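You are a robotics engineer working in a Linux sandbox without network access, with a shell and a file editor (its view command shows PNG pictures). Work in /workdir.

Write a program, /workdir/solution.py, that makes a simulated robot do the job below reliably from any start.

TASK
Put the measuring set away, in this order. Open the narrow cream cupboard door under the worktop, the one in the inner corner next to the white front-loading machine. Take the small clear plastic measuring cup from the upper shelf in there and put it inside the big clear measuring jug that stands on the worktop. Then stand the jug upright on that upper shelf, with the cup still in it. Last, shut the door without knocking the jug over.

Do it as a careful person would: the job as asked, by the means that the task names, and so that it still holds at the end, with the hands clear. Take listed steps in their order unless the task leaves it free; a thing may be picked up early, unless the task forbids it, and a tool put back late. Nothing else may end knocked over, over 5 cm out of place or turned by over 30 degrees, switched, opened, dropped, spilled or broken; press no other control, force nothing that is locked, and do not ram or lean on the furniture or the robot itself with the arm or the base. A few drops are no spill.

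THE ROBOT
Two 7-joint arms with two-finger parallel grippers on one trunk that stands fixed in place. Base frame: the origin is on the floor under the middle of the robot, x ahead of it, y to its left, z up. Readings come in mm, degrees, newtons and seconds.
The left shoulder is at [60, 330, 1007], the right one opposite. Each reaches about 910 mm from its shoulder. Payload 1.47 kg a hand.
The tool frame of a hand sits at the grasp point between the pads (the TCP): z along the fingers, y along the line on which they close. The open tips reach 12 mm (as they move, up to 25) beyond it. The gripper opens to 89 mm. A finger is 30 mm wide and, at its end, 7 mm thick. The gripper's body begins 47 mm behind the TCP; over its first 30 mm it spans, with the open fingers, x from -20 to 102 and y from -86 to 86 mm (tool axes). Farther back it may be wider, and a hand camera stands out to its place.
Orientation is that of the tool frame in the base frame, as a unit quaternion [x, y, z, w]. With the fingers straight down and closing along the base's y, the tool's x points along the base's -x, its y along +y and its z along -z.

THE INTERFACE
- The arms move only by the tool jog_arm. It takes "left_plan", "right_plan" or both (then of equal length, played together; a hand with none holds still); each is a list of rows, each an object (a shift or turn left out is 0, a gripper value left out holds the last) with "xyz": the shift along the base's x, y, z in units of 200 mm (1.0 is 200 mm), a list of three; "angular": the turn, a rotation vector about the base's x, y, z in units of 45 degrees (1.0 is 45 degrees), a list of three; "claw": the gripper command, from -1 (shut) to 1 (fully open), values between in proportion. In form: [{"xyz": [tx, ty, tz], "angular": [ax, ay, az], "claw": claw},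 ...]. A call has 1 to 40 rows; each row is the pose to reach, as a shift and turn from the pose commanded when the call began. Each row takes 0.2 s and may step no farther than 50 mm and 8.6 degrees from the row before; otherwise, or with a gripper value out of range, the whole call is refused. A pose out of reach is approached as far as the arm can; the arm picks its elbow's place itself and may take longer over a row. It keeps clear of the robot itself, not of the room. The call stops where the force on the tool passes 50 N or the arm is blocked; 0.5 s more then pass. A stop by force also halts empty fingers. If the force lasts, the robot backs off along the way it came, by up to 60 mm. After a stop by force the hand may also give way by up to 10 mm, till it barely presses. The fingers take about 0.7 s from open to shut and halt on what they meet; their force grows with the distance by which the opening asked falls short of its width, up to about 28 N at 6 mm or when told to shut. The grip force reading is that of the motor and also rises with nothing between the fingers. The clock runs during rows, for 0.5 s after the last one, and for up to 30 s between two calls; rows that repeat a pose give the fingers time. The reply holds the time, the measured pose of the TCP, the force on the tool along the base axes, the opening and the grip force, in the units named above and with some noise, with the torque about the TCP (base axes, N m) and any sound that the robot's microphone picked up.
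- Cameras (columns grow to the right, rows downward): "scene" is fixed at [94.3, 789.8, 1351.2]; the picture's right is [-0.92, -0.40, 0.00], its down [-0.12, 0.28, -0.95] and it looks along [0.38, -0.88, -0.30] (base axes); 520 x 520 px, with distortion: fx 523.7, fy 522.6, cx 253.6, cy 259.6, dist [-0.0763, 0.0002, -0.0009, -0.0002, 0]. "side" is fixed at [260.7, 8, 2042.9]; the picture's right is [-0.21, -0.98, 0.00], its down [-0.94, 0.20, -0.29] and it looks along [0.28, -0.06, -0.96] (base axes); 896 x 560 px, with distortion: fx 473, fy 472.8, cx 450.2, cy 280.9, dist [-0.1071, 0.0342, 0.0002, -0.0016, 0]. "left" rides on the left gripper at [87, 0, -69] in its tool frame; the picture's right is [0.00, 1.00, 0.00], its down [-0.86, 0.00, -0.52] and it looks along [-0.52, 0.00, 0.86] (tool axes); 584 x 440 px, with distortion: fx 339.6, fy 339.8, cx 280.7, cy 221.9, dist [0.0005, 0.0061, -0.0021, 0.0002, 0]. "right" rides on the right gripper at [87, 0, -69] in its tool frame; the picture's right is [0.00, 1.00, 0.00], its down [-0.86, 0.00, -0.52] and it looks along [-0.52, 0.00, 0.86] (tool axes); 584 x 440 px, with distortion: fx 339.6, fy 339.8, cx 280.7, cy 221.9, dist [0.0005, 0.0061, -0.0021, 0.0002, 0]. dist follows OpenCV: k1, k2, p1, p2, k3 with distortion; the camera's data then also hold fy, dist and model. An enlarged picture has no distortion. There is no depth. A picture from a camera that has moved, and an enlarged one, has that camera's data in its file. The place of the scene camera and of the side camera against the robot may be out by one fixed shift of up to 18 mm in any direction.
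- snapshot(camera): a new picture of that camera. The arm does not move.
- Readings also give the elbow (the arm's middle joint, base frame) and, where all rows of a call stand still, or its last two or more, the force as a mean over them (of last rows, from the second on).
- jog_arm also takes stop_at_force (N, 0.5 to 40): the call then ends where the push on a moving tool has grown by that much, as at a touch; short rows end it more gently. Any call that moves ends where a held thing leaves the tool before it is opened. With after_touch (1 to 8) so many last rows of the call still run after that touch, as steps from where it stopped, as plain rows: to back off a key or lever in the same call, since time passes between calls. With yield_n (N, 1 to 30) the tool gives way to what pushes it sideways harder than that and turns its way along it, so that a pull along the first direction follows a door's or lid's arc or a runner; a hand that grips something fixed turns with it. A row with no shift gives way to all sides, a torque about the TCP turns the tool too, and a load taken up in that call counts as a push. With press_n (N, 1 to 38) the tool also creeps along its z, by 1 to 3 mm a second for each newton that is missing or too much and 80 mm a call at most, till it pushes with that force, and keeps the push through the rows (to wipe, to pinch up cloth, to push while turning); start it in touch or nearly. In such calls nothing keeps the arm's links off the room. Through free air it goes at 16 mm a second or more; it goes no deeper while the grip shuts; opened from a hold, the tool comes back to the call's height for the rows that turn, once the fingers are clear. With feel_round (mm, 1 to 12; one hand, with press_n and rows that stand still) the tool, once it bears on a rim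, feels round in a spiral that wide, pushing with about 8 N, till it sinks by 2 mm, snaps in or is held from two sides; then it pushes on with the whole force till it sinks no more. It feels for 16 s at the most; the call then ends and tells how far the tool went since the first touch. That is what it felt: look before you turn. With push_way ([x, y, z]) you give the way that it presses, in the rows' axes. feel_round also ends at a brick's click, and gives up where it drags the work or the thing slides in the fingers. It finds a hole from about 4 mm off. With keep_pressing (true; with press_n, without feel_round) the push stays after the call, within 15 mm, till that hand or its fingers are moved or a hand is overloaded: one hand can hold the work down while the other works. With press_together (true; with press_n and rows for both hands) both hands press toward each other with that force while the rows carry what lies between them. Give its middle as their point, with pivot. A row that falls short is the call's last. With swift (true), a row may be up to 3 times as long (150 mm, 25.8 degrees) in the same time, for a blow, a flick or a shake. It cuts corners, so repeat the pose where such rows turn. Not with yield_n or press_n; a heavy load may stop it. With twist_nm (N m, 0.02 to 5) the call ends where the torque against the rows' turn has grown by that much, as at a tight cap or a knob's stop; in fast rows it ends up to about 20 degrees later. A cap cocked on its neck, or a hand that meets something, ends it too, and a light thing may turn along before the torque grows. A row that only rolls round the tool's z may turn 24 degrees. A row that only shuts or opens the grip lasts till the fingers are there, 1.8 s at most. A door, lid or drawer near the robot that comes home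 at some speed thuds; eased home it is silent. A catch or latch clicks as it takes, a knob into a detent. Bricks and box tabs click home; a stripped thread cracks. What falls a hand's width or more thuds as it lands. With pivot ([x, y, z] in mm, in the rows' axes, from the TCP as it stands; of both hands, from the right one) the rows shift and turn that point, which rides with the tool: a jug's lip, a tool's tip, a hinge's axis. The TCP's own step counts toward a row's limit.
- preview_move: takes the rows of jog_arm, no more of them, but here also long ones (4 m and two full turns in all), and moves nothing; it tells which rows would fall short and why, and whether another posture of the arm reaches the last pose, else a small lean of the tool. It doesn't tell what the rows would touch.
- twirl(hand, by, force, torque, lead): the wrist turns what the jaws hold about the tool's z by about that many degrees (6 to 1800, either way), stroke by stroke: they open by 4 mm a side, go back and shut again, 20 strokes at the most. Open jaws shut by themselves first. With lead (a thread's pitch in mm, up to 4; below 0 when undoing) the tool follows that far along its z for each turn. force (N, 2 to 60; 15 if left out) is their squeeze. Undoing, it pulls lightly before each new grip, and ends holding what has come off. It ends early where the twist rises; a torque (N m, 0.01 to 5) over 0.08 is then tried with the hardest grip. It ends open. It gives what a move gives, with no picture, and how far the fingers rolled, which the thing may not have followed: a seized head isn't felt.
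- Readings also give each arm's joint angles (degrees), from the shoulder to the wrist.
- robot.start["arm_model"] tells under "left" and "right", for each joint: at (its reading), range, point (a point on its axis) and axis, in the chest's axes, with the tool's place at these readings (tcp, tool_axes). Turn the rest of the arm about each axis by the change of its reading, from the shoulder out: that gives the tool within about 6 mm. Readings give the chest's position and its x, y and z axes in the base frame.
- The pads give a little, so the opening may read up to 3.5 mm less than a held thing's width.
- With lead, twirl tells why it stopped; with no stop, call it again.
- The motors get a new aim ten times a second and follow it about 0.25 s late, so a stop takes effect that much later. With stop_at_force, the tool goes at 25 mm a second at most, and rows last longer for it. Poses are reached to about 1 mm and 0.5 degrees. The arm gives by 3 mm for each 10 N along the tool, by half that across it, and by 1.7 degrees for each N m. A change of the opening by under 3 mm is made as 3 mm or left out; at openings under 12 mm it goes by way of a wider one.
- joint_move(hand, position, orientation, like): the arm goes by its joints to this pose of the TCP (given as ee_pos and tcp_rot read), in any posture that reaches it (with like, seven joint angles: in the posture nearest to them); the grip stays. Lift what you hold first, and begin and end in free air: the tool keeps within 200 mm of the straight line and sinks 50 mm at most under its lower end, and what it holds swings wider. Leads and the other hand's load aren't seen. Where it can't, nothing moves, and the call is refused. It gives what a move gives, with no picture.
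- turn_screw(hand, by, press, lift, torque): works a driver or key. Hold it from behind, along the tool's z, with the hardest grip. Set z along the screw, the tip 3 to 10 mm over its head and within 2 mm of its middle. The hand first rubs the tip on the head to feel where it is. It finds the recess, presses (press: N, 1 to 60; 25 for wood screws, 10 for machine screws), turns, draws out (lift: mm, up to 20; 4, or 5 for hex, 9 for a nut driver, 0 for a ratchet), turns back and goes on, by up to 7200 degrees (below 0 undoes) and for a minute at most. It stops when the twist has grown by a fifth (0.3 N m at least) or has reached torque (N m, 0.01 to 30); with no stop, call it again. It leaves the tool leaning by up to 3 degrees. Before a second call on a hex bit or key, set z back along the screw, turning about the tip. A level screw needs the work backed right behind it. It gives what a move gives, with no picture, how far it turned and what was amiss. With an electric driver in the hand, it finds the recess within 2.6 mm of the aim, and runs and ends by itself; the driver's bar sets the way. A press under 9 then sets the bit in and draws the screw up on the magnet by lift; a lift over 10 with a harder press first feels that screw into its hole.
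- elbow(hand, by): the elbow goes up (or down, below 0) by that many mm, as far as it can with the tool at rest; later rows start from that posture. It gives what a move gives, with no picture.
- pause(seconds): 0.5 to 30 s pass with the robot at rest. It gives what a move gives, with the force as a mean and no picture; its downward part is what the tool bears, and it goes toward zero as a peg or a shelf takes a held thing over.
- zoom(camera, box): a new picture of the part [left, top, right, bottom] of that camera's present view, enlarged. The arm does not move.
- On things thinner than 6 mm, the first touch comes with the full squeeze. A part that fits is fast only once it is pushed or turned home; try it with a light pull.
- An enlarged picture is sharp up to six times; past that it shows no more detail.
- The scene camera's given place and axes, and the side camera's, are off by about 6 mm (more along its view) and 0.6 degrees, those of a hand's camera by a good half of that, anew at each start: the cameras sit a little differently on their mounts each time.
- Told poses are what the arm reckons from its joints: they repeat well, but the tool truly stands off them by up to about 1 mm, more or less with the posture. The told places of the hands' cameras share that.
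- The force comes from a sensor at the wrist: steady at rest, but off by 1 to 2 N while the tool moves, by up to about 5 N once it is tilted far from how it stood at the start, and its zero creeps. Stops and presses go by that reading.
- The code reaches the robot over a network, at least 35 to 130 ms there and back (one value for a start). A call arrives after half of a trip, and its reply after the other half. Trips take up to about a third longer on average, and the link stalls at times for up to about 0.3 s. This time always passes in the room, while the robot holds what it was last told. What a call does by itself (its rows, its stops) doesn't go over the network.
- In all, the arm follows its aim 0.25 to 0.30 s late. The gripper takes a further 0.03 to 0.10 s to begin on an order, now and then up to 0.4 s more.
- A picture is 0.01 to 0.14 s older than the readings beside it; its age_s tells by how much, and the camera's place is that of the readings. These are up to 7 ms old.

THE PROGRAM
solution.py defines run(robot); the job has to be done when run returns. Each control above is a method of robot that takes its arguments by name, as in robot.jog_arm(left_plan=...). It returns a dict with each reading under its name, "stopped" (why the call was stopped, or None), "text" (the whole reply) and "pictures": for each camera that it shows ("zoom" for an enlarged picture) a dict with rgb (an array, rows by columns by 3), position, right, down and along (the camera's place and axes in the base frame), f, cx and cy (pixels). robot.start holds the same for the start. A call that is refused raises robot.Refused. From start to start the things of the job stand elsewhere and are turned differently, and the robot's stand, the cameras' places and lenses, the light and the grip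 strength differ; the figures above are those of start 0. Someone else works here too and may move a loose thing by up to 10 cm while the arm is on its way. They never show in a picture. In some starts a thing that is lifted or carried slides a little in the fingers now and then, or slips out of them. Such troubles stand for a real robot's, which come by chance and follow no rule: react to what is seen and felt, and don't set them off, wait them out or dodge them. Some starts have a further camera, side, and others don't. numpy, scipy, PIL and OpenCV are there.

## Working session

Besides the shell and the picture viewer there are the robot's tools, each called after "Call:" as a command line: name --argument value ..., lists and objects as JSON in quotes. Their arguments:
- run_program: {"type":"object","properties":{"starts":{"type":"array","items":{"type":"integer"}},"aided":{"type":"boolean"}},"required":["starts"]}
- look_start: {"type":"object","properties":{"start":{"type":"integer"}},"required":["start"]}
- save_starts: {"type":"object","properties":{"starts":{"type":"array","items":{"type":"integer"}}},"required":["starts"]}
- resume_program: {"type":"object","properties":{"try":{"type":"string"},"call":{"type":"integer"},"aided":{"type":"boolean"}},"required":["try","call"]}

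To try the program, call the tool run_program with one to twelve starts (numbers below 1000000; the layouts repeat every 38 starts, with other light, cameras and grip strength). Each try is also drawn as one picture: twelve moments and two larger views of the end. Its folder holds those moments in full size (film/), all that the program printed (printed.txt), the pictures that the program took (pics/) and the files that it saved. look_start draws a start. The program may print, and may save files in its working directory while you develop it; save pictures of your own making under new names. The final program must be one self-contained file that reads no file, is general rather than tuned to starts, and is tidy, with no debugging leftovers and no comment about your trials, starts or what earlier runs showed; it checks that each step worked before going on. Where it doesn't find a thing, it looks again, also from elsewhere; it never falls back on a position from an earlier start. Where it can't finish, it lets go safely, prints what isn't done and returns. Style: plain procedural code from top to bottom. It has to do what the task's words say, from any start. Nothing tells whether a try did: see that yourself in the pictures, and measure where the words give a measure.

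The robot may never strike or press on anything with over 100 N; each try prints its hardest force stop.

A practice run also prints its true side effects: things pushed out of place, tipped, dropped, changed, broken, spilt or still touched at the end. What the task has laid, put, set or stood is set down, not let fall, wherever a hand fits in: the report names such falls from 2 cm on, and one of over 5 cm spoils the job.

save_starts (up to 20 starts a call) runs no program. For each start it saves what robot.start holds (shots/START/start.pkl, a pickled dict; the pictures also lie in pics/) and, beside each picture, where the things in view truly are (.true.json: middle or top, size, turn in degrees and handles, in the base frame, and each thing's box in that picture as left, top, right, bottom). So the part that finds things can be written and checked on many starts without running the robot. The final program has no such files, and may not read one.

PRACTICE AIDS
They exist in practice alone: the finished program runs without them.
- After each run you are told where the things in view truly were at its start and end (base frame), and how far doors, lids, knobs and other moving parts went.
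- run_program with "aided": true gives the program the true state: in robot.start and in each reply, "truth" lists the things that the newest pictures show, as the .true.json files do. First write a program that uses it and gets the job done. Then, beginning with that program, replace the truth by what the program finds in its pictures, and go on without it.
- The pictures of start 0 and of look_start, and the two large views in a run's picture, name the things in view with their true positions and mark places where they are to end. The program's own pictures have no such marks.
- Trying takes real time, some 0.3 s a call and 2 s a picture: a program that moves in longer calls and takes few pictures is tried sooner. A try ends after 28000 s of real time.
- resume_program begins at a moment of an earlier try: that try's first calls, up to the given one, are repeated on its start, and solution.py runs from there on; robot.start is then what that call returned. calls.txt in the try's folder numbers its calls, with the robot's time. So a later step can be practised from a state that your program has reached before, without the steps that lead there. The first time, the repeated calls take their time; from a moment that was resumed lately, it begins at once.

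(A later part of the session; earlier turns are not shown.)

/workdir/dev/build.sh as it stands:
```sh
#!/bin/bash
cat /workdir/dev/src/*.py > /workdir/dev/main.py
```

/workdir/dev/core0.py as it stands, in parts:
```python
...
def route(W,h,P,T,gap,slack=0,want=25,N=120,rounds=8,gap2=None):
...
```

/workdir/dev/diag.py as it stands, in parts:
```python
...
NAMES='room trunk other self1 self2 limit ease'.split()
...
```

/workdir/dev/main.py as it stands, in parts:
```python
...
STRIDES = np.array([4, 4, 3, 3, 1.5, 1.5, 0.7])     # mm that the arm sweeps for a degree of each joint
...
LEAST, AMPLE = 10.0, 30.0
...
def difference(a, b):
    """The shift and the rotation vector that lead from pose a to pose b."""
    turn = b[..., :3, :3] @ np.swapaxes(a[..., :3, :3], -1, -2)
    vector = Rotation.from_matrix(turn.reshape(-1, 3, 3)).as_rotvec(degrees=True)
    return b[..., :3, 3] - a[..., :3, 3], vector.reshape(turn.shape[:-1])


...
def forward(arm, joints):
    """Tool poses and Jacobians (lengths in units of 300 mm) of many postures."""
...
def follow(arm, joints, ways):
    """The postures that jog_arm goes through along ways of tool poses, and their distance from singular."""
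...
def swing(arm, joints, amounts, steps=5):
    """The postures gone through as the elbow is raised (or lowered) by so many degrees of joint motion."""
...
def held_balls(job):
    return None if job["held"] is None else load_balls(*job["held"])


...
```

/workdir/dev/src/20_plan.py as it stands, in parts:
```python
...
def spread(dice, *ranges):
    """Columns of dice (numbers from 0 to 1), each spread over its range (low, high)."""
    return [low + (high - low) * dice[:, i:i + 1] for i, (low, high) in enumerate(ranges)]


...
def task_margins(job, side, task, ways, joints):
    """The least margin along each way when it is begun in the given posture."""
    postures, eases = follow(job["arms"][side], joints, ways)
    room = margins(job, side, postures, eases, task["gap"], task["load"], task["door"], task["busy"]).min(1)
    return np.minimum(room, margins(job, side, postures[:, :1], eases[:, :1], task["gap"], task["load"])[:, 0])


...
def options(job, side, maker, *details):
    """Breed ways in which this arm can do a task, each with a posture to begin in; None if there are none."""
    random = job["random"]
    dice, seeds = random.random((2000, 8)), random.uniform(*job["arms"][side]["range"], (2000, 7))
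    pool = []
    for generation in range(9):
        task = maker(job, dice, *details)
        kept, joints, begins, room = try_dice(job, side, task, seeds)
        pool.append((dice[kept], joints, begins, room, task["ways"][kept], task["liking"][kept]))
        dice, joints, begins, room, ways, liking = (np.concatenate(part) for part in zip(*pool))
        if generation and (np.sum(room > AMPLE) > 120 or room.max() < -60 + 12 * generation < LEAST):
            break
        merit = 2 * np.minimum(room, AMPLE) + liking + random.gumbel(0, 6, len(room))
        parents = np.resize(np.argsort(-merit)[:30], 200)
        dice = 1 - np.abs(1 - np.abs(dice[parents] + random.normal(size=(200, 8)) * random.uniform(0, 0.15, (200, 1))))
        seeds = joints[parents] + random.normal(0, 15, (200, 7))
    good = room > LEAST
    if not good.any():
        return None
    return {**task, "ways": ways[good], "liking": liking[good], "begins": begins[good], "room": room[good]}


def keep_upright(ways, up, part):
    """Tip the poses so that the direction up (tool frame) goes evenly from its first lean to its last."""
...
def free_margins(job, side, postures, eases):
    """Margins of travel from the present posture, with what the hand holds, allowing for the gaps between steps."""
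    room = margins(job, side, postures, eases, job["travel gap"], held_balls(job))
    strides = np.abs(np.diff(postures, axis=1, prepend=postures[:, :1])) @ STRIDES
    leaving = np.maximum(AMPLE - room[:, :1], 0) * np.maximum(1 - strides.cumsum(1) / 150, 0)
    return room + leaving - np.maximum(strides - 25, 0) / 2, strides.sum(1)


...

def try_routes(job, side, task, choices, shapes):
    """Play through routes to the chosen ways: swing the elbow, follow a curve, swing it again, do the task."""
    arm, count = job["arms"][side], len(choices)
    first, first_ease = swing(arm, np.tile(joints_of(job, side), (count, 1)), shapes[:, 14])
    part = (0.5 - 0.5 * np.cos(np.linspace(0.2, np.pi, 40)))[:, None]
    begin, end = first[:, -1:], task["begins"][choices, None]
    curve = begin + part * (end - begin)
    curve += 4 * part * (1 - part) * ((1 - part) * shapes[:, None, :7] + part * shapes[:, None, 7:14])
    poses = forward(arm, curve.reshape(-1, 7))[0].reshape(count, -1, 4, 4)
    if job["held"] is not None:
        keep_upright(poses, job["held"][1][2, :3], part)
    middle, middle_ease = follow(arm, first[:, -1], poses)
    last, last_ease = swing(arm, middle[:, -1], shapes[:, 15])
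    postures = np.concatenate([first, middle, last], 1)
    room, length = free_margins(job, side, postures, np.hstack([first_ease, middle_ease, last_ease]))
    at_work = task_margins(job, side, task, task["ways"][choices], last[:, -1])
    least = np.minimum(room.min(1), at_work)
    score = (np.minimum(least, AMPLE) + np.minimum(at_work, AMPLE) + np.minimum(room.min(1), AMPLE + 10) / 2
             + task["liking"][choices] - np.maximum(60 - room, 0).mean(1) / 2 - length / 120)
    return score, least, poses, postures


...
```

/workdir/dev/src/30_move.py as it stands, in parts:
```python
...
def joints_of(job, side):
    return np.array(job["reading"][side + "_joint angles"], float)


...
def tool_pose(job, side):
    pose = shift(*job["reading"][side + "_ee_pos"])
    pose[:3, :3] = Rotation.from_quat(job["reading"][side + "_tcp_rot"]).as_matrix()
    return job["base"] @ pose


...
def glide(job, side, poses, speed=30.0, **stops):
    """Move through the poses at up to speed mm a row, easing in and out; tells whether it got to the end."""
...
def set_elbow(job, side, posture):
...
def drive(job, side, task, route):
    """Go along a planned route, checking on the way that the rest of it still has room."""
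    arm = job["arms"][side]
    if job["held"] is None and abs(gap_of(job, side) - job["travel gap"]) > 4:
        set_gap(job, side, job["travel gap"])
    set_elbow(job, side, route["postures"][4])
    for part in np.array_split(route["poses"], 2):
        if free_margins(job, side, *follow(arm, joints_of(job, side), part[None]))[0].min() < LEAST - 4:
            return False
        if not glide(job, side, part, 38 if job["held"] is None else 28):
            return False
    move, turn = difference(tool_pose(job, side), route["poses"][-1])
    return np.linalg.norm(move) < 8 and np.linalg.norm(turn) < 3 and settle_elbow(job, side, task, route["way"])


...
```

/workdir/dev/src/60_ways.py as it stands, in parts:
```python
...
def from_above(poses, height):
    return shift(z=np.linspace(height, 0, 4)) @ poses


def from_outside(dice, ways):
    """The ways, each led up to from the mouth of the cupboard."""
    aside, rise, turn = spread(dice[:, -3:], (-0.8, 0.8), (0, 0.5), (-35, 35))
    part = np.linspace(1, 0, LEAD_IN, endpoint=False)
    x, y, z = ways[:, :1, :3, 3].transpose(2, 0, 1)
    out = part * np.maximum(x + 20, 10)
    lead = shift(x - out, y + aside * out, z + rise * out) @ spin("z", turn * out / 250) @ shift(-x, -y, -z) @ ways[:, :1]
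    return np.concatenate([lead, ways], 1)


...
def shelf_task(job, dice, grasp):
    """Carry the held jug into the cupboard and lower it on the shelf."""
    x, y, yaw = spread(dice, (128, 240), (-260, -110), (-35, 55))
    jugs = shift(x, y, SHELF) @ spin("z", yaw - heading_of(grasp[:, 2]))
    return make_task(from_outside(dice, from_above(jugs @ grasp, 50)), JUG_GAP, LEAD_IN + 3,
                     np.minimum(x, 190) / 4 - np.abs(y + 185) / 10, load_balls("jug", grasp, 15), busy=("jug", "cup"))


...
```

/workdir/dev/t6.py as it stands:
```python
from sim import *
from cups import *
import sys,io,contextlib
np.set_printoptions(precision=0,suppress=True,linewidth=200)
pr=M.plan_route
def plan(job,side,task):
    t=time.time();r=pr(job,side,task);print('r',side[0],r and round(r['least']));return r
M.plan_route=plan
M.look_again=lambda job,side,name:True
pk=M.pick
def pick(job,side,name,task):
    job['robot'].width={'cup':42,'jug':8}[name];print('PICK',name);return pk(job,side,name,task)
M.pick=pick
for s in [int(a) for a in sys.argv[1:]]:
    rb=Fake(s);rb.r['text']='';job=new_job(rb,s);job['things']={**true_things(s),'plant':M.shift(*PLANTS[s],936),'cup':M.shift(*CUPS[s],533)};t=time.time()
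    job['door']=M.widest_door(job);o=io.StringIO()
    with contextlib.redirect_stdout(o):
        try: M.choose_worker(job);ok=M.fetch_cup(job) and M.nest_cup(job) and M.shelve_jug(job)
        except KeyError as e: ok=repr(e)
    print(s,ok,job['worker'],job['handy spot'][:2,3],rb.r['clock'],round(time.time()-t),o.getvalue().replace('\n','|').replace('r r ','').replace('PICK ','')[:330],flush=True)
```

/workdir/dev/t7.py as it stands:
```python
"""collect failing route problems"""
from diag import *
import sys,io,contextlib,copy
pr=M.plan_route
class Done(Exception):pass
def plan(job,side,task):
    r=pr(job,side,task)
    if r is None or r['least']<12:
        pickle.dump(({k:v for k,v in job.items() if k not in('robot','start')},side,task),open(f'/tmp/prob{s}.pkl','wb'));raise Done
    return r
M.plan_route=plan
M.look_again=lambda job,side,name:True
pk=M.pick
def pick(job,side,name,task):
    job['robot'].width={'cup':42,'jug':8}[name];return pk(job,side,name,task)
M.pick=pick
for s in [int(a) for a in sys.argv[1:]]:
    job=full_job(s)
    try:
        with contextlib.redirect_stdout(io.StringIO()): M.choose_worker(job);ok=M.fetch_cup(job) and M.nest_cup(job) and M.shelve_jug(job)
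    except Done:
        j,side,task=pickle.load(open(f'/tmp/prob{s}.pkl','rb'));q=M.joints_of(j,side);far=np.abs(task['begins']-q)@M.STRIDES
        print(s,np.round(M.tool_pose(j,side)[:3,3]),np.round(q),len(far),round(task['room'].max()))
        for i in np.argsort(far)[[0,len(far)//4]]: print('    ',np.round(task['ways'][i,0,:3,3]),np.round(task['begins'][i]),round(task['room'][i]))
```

```bash
cd /workdir/dev; python3 - <<'E'
s=open('src/20_plan.py').read()
a=s.index('def try_routes')
s=s[:a]+'''def route_poses(job, side, begins, ends, bends, detours):
    """Tool poses along bent lines from posture to posture, drawn more or less to the free space before the door."""
    part = np.linspace(0, 1, 49)[1:, None]
    part = part - 0.08 * np.sin(2 * np.pi * part)
    early, late = 3 * part * (1 - part) ** 2, 3 * part ** 2 * (1 - part)
    curves = (1 - part) * begins[:, None] + part * ends[:, None] + early * bends[:, None, :7] + late * bends[:, None, 7:]
    poses = forward(job["arms"][side], curves.reshape(-1, 7))[0].reshape(len(ends), -1, 4, 4)
    first, last = poses[:, :1, :3, 3], poses[:, -1:, :3, 3]
    detour = ((1 - part) ** 3 * first + early * (first * [0, 1, 1] + [-300, 0, 0] + 3 * detours[:, None, :3])
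              + part ** 3 * last + late * (last * [0, 1, 1] + [-300, 0, 0] + 3 * detours[:, None, 3:6]))
    poses[..., :3, 3] += np.clip(detours[:, None, 6:] / 15, 0, 1) * (detour - poses[..., :3, 3])
    if job["held"] is not None:
        keep_upright(poses, job["held"][1][2, :3], part)
    return poses


def try_routes(job, side, task, choices, shapes):
    """Play through routes to the chosen ways: three legs, with a swing of the elbow before and after each."""
    arm = job["arms"][side]
    swings = np.sign(shapes[:, :4]) * np.maximum(1.5 * np.abs(shapes[:, :4]) - 25, 0)
    stages = [swing(arm, np.tile(joints_of(job, side), (len(choices), 1)), swings[:, 0])]
    poses = route_poses(job, side, stages[0][0][:, -1], task["begins"][choices], shapes[:, 4:18], shapes[:, 18:])
    for leg, amounts in zip(np.split(poses, 3, 1), swings.T[1:]):
        stages.append(follow(arm, stages[-1][0][:, -1], leg))
        stages.append(swing(arm, stages[-1][0][:, -1], amounts))
    postures, eases = (np.concatenate(part, 1) for part in zip(*stages))
    room, length = free_margins(job, side, postures, eases)
    at_work = task_margins(job, side, task, task["ways"][choices], postures[:, -1])
    least = np.minimum(room.min(1), at_work)
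    score = (np.minimum(least, AMPLE) + np.minimum(at_work, AMPLE) + np.minimum(room.min(1), AMPLE + 10) / 2
             + task["liking"][choices] - np.maximum(60 - room, 0).mean(1) / 2 - length / 120)
    return score, least, poses, np.stack([stage[0][:, -1] for stage in stages[::2]], 1)


def with_twins(job, side, task):
    """The task with each posture also mirrored at the shoulder, and all unwound toward the present one."""
    begins = np.vstack([task["begins"], task["begins"] * [1, -1, 1, 1, 1, 1, 1] + [180, 0, 180, 0, 0, 0, 0]])
    begins[:, ::2] -= 360 * np.round((begins - joints_of(job, side))[:, ::2] / 360)
    return {**task, "begins": begins, **{key: np.concatenate([task[key]] * 2) for key in ("ways", "liking", "room")}}


def plan_route(job, side, task):
    """Breed routes to the beginning of the task; the best one, or None if none has room enough."""
    random, count, task = job["random"], 80, with_twins(job, side, task)
    far = np.abs(task["begins"] - joints_of(job, side)) @ STRIDES
    merit = 2 * np.minimum(task["room"], AMPLE) + task["liking"] - far / 40
    best, parents, parent_shapes, stale = None, None, None, 0
    for generation in range(30):
        odds = np.exp((merit - merit.max()) / (6 + generation))
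        picks = random.choice(len(merit), count, p=odds / odds.sum())
        shapes = random.normal(size=(count, 25)) * random.uniform(0, 50, (count, 1))
        if generation:
            heirs = np.arange(60) % len(parents)
            picks[:60], shapes[:60] = parents[heirs], parent_shapes[heirs] + shapes[:60] * 0.35
            shapes[:len(parents)] = parent_shapes
        score, least, poses, postures = try_routes(job, side, task, picks, shapes)
        order = np.argsort(-score)[:8]
        parents, parent_shapes, top = picks[order], shapes[order], order[0]
        stale = stale + 1 if generation and score[top] < best["score"] + 1 else 0
        best = {"score": score[top], "least": least[top], "way": task["ways"][picks[top]],
                "legs": np.split(poses[top], 3), "postures": postures[top]}
        ample = generation >= 2 and best["least"] > min(AMPLE, task["room"].max()) - 4
        if best["least"] > LEAST and (stale >= 4 or ample):
            break
    return best if best["least"] > LEAST else None


'''
s=s.replace('''    dice, seeds = random.random((2000, 8)), random.uniform(*job["arms"][side]["range"], (2000, 7))''','''    dice, seeds = random.random((2000, 8)), random.uniform(*job["arms"][side]["range"].clip(-180, 180), (2000, 7))''')
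open('src/20_plan.py','w').write(s)
s=open('src/30_move.py').read()
a=s.index('    set_elbow(job, side, route["postures"][4])');b=s.index('    return np.linalg.norm(move) < 8')
s=s[:a]+'''    for posture, leg in zip(route["postures"], route["legs"]):
        set_elbow(job, side, posture)
        if free_margins(job, side, *follow(arm, joints_of(job, side), leg[None]))[0].min() < LEAST - 4:
            return False
        if not glide(job, side, leg, 38 if job["held"] is None else 28):
            return False
    move, turn = difference(tool_pose(job, side), route["way"][0])
'''+s[b:]
open('src/30_move.py','w').write(s)
s=open('src/60_ways.py').read()
s=s.replace('''    aside, rise, turn = spread(dice[:, -3:], (-0.8, 0.8), (0, 0.5), (-35, 35))''','''    before, aside, rise, turn = spread(dice[:, -4:], (20, 150), (-0.8, 0.8), (0, 0.5), (-35, 35))''').replace('np.maximum(x + 20, 10)','np.maximum(x + before, 10)').replace('from_above(jugs @ grasp, 50)','from_above(jugs @ grasp, 42)')
open('src/60_ways.py','w').write(s)
E
./build.sh
export OMP_NUM_THREADS=1; (timeout 550 python3 t6.py 0 5 6 11 13 15 > /tmp/a 2>&1 & timeout 550 python3 t6.py 10 12 26 30 32 36 > /tmp/b 2>&1; wait); cat /tmp/a /tmp/b | sed 's/-1000\.0*/x/g; s/  */ /g'
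```

```text
0 KeyError('cup') right [ 150. -230.] 31.0 18 direct 60.0|r l 60|cup|None|direct 60.0|cup|32|None|
5 False right [ 150. -230.] 115.5 21 direct x|hook 36 [25. 33.]|r l 59|jug|17|10|27|direct 60.0|cup|32|30|cup|cup|cup|cup|
6 True right [ 150. -230.] 229.4 44 direct x|hook 36 [x x]|hook 30 [x x]|hook 25 [ 18. x]|r l 60|jug|42|30|direct x|hook 36 [x x]|hook 30 [ 20. x]|hook 25 [ 19. x]|jug|28|10|28|direct 60.0|cup|45|30|cup|60|27|shelf [-979. 101. 107.]|jug|55|24|
11 True right [ 150. -230.] 197.0 30 direct x|hook 36 [55. 56.]|r l 60|jug|32|28|10|direct 60.0|cup|28|30|cup|29|24|shelf [-979. 101. 104.]|jug|33|13|
13 False left [ 150. -230.] 148.4 68 direct x|hook 36 [35. 39.]|62|jug|r l 47|r l None|r l 30|direct x|hook 36 [40. 40.]|jug|r l 46|r l None|r l 30|direct x|hook 36 [36. 38.]|jug|r l 46|r l None|r l 30|direct x|hook 36 [34. 41.]|jug|r l 43|r l None|r l 30|direct x|hook 36 [33. 40.]|jug|r l 45|r l None|r l 30|
15 KeyError('jug') right [ 150. -230.] 206.8 41 direct x|hook 36 [49. 15.]|r l 64|jug|43|30|direct x|hook 36 [50. 21.]|jug|42|12|28|direct 60.0|cup|33|30|cup|43|24|shelf [-979. 104. 104.]|jug|53|None|shelf [-979. 102. 103.]|
10 KeyError('jug') right [ 150. -230.] 169.8 48 direct x|hook 36 [x x]|hook 30 [x x]|hook 25 [x x]|direct x|hook 36 [x x]|hook 30 [x 21.]|hook 25 [ 24. x]|r l 67|jug|33|16|22|direct 60.0|cup|30|30|cup|34|30|shelf [-979. 103. 104.]|jug|55|None|shelf [-979. 104. 104.]|
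12 False right [ 150. -230.] 0.0 33 direct x|hook 36 [x x]|hook 30 [x x]|hook 25 [x x]|direct x|hook 36 [x x]|hook 30 [x x]|hook 25 [x x]|direct x|hook 36 [x x]|hook 30 [x x]|hook 25 [x x]|direct x|hook 36 [x x]|hook 30 [x x]|hook 2
26 False left [ 150. -230.] 90.2 11 direct 60.0|58|cup|r l 30|r l 30|jug|r l 40|r l 30|cup|cup|cup|
30 False right [ 150. -230.] 7.6 35 direct 41.67706298828125|r l 64|cup|None|direct 43.39067943283222|cup|None|direct 43.07421112060547|cup|None|direct 42.768348693847656|cup|None|direct 41.103919982910156|cup|None|
32 KeyError('jug') right [ 150. -230.] 170.6 72 direct x|hook 36 [x x]|hook 30 [ 17. x]|hook 25 [ 24. x]|r l 60|jug|45|30|direct x|hook 36 [x x]|hook 30 [ 22. x]|hook 25 [ 30. x]|jug|55|None|30|direct x|hook 36 [x x]|hook 30 [ 27. x]|hook 25 [ 25. x]|jug|56|None|30|direct x|hook 36
36 False right [ 150. -230.] 148.8 58 direct x|hook 36 [57. 58.]|r l 61|jug|42|30|direct x|hook 36 [57. 57.]|jug|51|None|30|direct x|hook 36 [56. 57.]|jug|46|None|30|direct x|hook 36 [56. 58.]|jug|46|None|30|direct x|hook 36 [55. 58.]|jug|43|None|30|
```

```bash
cd /workdir/dev; export OMP_NUM_THREADS=1; rm /tmp/prob*; (timeout 550 python3 t7.py 0 13 15 30 5 > /tmp/a 2>&1 & timeout 550 python3 t7.py 10 32 36 6 11 > /tmp/b 2>&1; wait); cat > t8.py <<'E'
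from diag import *
import sys,glob
np.set_printoptions(precision=0,suppress=True,linewidth=200)
fm=M.free_margins;tr=M.try_routes;S={}
def f(job,side,p,e): S['p'],S['e']=p,e;return fm(job,side,p,e)
def g(job,side,task,c,sh):
    r=tr(job,side,task,c,sh);S['i']=r[0].argmax();S['least']=r[1][S['i']];S['goal']=task['begins'][c[S['i']]];return r
M.free_margins=f;M.try_routes=g
for fn in sorted(glob.glob('/tmp/prob*.pkl')):
    job,side,task=pickle.load(open(fn,'rb'))
    r=M.plan_route(job,side,task);i=S['i'];p,e=S['p'][i:i+1],S['e'][i:i+1]
    c,room=M.parts(job,side,p,e,job['travel gap'],M.held_balls(job))
    print(fn[9:-4],side,job['held'] and job['held'][0],len(task['room']),round(task['room'].max()),'least',round(S['least']),'free',round(fm(job,side,p,e)[0].min()),' '.join(f'{NAMES[j]}={c[j,0].min():.0f}@{c[j,0].argmin()}' for j in range(7)),'ball',room[0].min(0).argmin())
    print('      ',p[0,0],p[0,-1],S['goal'])
E
python3 t8.py
```

```text
0 right None 609 46 least 17 free 40 room=45@61 trunk=47@53 other=192@41 self1=233@13 self2=94@10 limit=40@62 ease=78@62 ball 51
       [  70.  -33.  -24.   89.  -15.  121. -139.] [  83.   68.  -35.  114. -136.   45. -158.] [  88.   72.  -40.  113. -135.   41. -153.]
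10 right jug 590 27 least -28 free 46 room=46@62 trunk=166@53 other=178@38 self1=280@47 self2=148@5 limit=79@56 ease=90@62 ball 58
       [ 41. -13. -19. 116. -63.  83.  96.] [ 49.  45.  -7. 109. -74.  57. 143.] [-71. -98. 111. 111.  48.  37.  69.]
11 right jug 1074 30 least 11 free 11 room=27@18 trunk=27@18 other=221@5 self1=95@28 self2=153@17 limit=63@30 ease=61@27 ball 60
       [-75. -87. 120. 132.  28.  -3.  74.] [ 18. -50. -46. 135. -76.  47.  51.] [  59.  -90.  -44.  135. -105.   96.   51.]
13 left jug 446 22 least -23 free -23 room=30@33 trunk=-23@54 other=159@62 self1=75@36 self2=164@62 limit=24@36 ease=2@62 ball 61
       [-34.  20.  25.  81.  46.  68. -79.] [-79. -82. 137. 148.  75. -13.  55.] [ 22.  58.  10. 139.  68. -82.  19.]
15 right jug 578 27 least -24 free 47 room=47@62 trunk=156@54 other=178@38 self1=235@34 self2=151@15 limit=60@62 ease=77@62 ball 56
       [ 16. -20. -13. 123. -65.  69.  88.] [  27.   41.    9.  118. -132.   45.  151.] [-98. -69. 139. 123.  33. -32.  35.]
30 right None 227 21 least -151 free -87 room=75@48 trunk=88@50 other=170@36 self1=219@16 self2=87@13 limit=-87@62 ease=85@0 ball 43
       [  58.  -29.  -11.   82.   -7.  127. -135.] [  51.   59.   -2.  101.  -88.   74. -200.] [  81.   68.  -36.  103.  -61.   49. -207.]
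32 right jug 9 16 least 4 free 4 room=14@62 trunk=6@51 other=111@39 self1=215@11 self2=128@26 limit=60@67 ease=70@0 ball 32
       [ 73. -62. -56. 135. -95.  41.  61.] [106.  94. -69. 102.  19.  72. 111.] [-73. -99. 108. 102.  25.  74. 107.]
36 right jug 721 40 least -16 free 51 room=51@0 trunk=174@61 other=197@39 self1=293@50 self2=162@34 limit=80@62 ease=79@0 ball 56
       [ 39.   6. -18.  97. -54.  60.  79.] [  53.   44.  -12.  108. -100.   47.  144.] [-79. -85. 115. 115.  15.   2.  76.]
5 right jug 104 18 least 10 free 10 room=10@50 trunk=14@41 other=124@36 self1=292@67 self2=148@4 limit=30@41 ease=49@4 ball 32
       [ 22.  39. -51.  61.  83.  84. -89.] [109. 104. -71. 111.  44.  30.  69.] [109. 105. -71. 111.  47.  31.  68.]
6 right jug 22 15 least 12 free 12 room=12@50 trunk=24@46 other=154@46 self1=82@29 self2=83@20 limit=43@62 ease=70@21 ball 32
       [-38.  -4.  34. 108. -60.  95. 114.] [-78. -98. 114. 113.  21.  46. 107.] [-78. -99. 114. 113.  23.  47. 105.]
```

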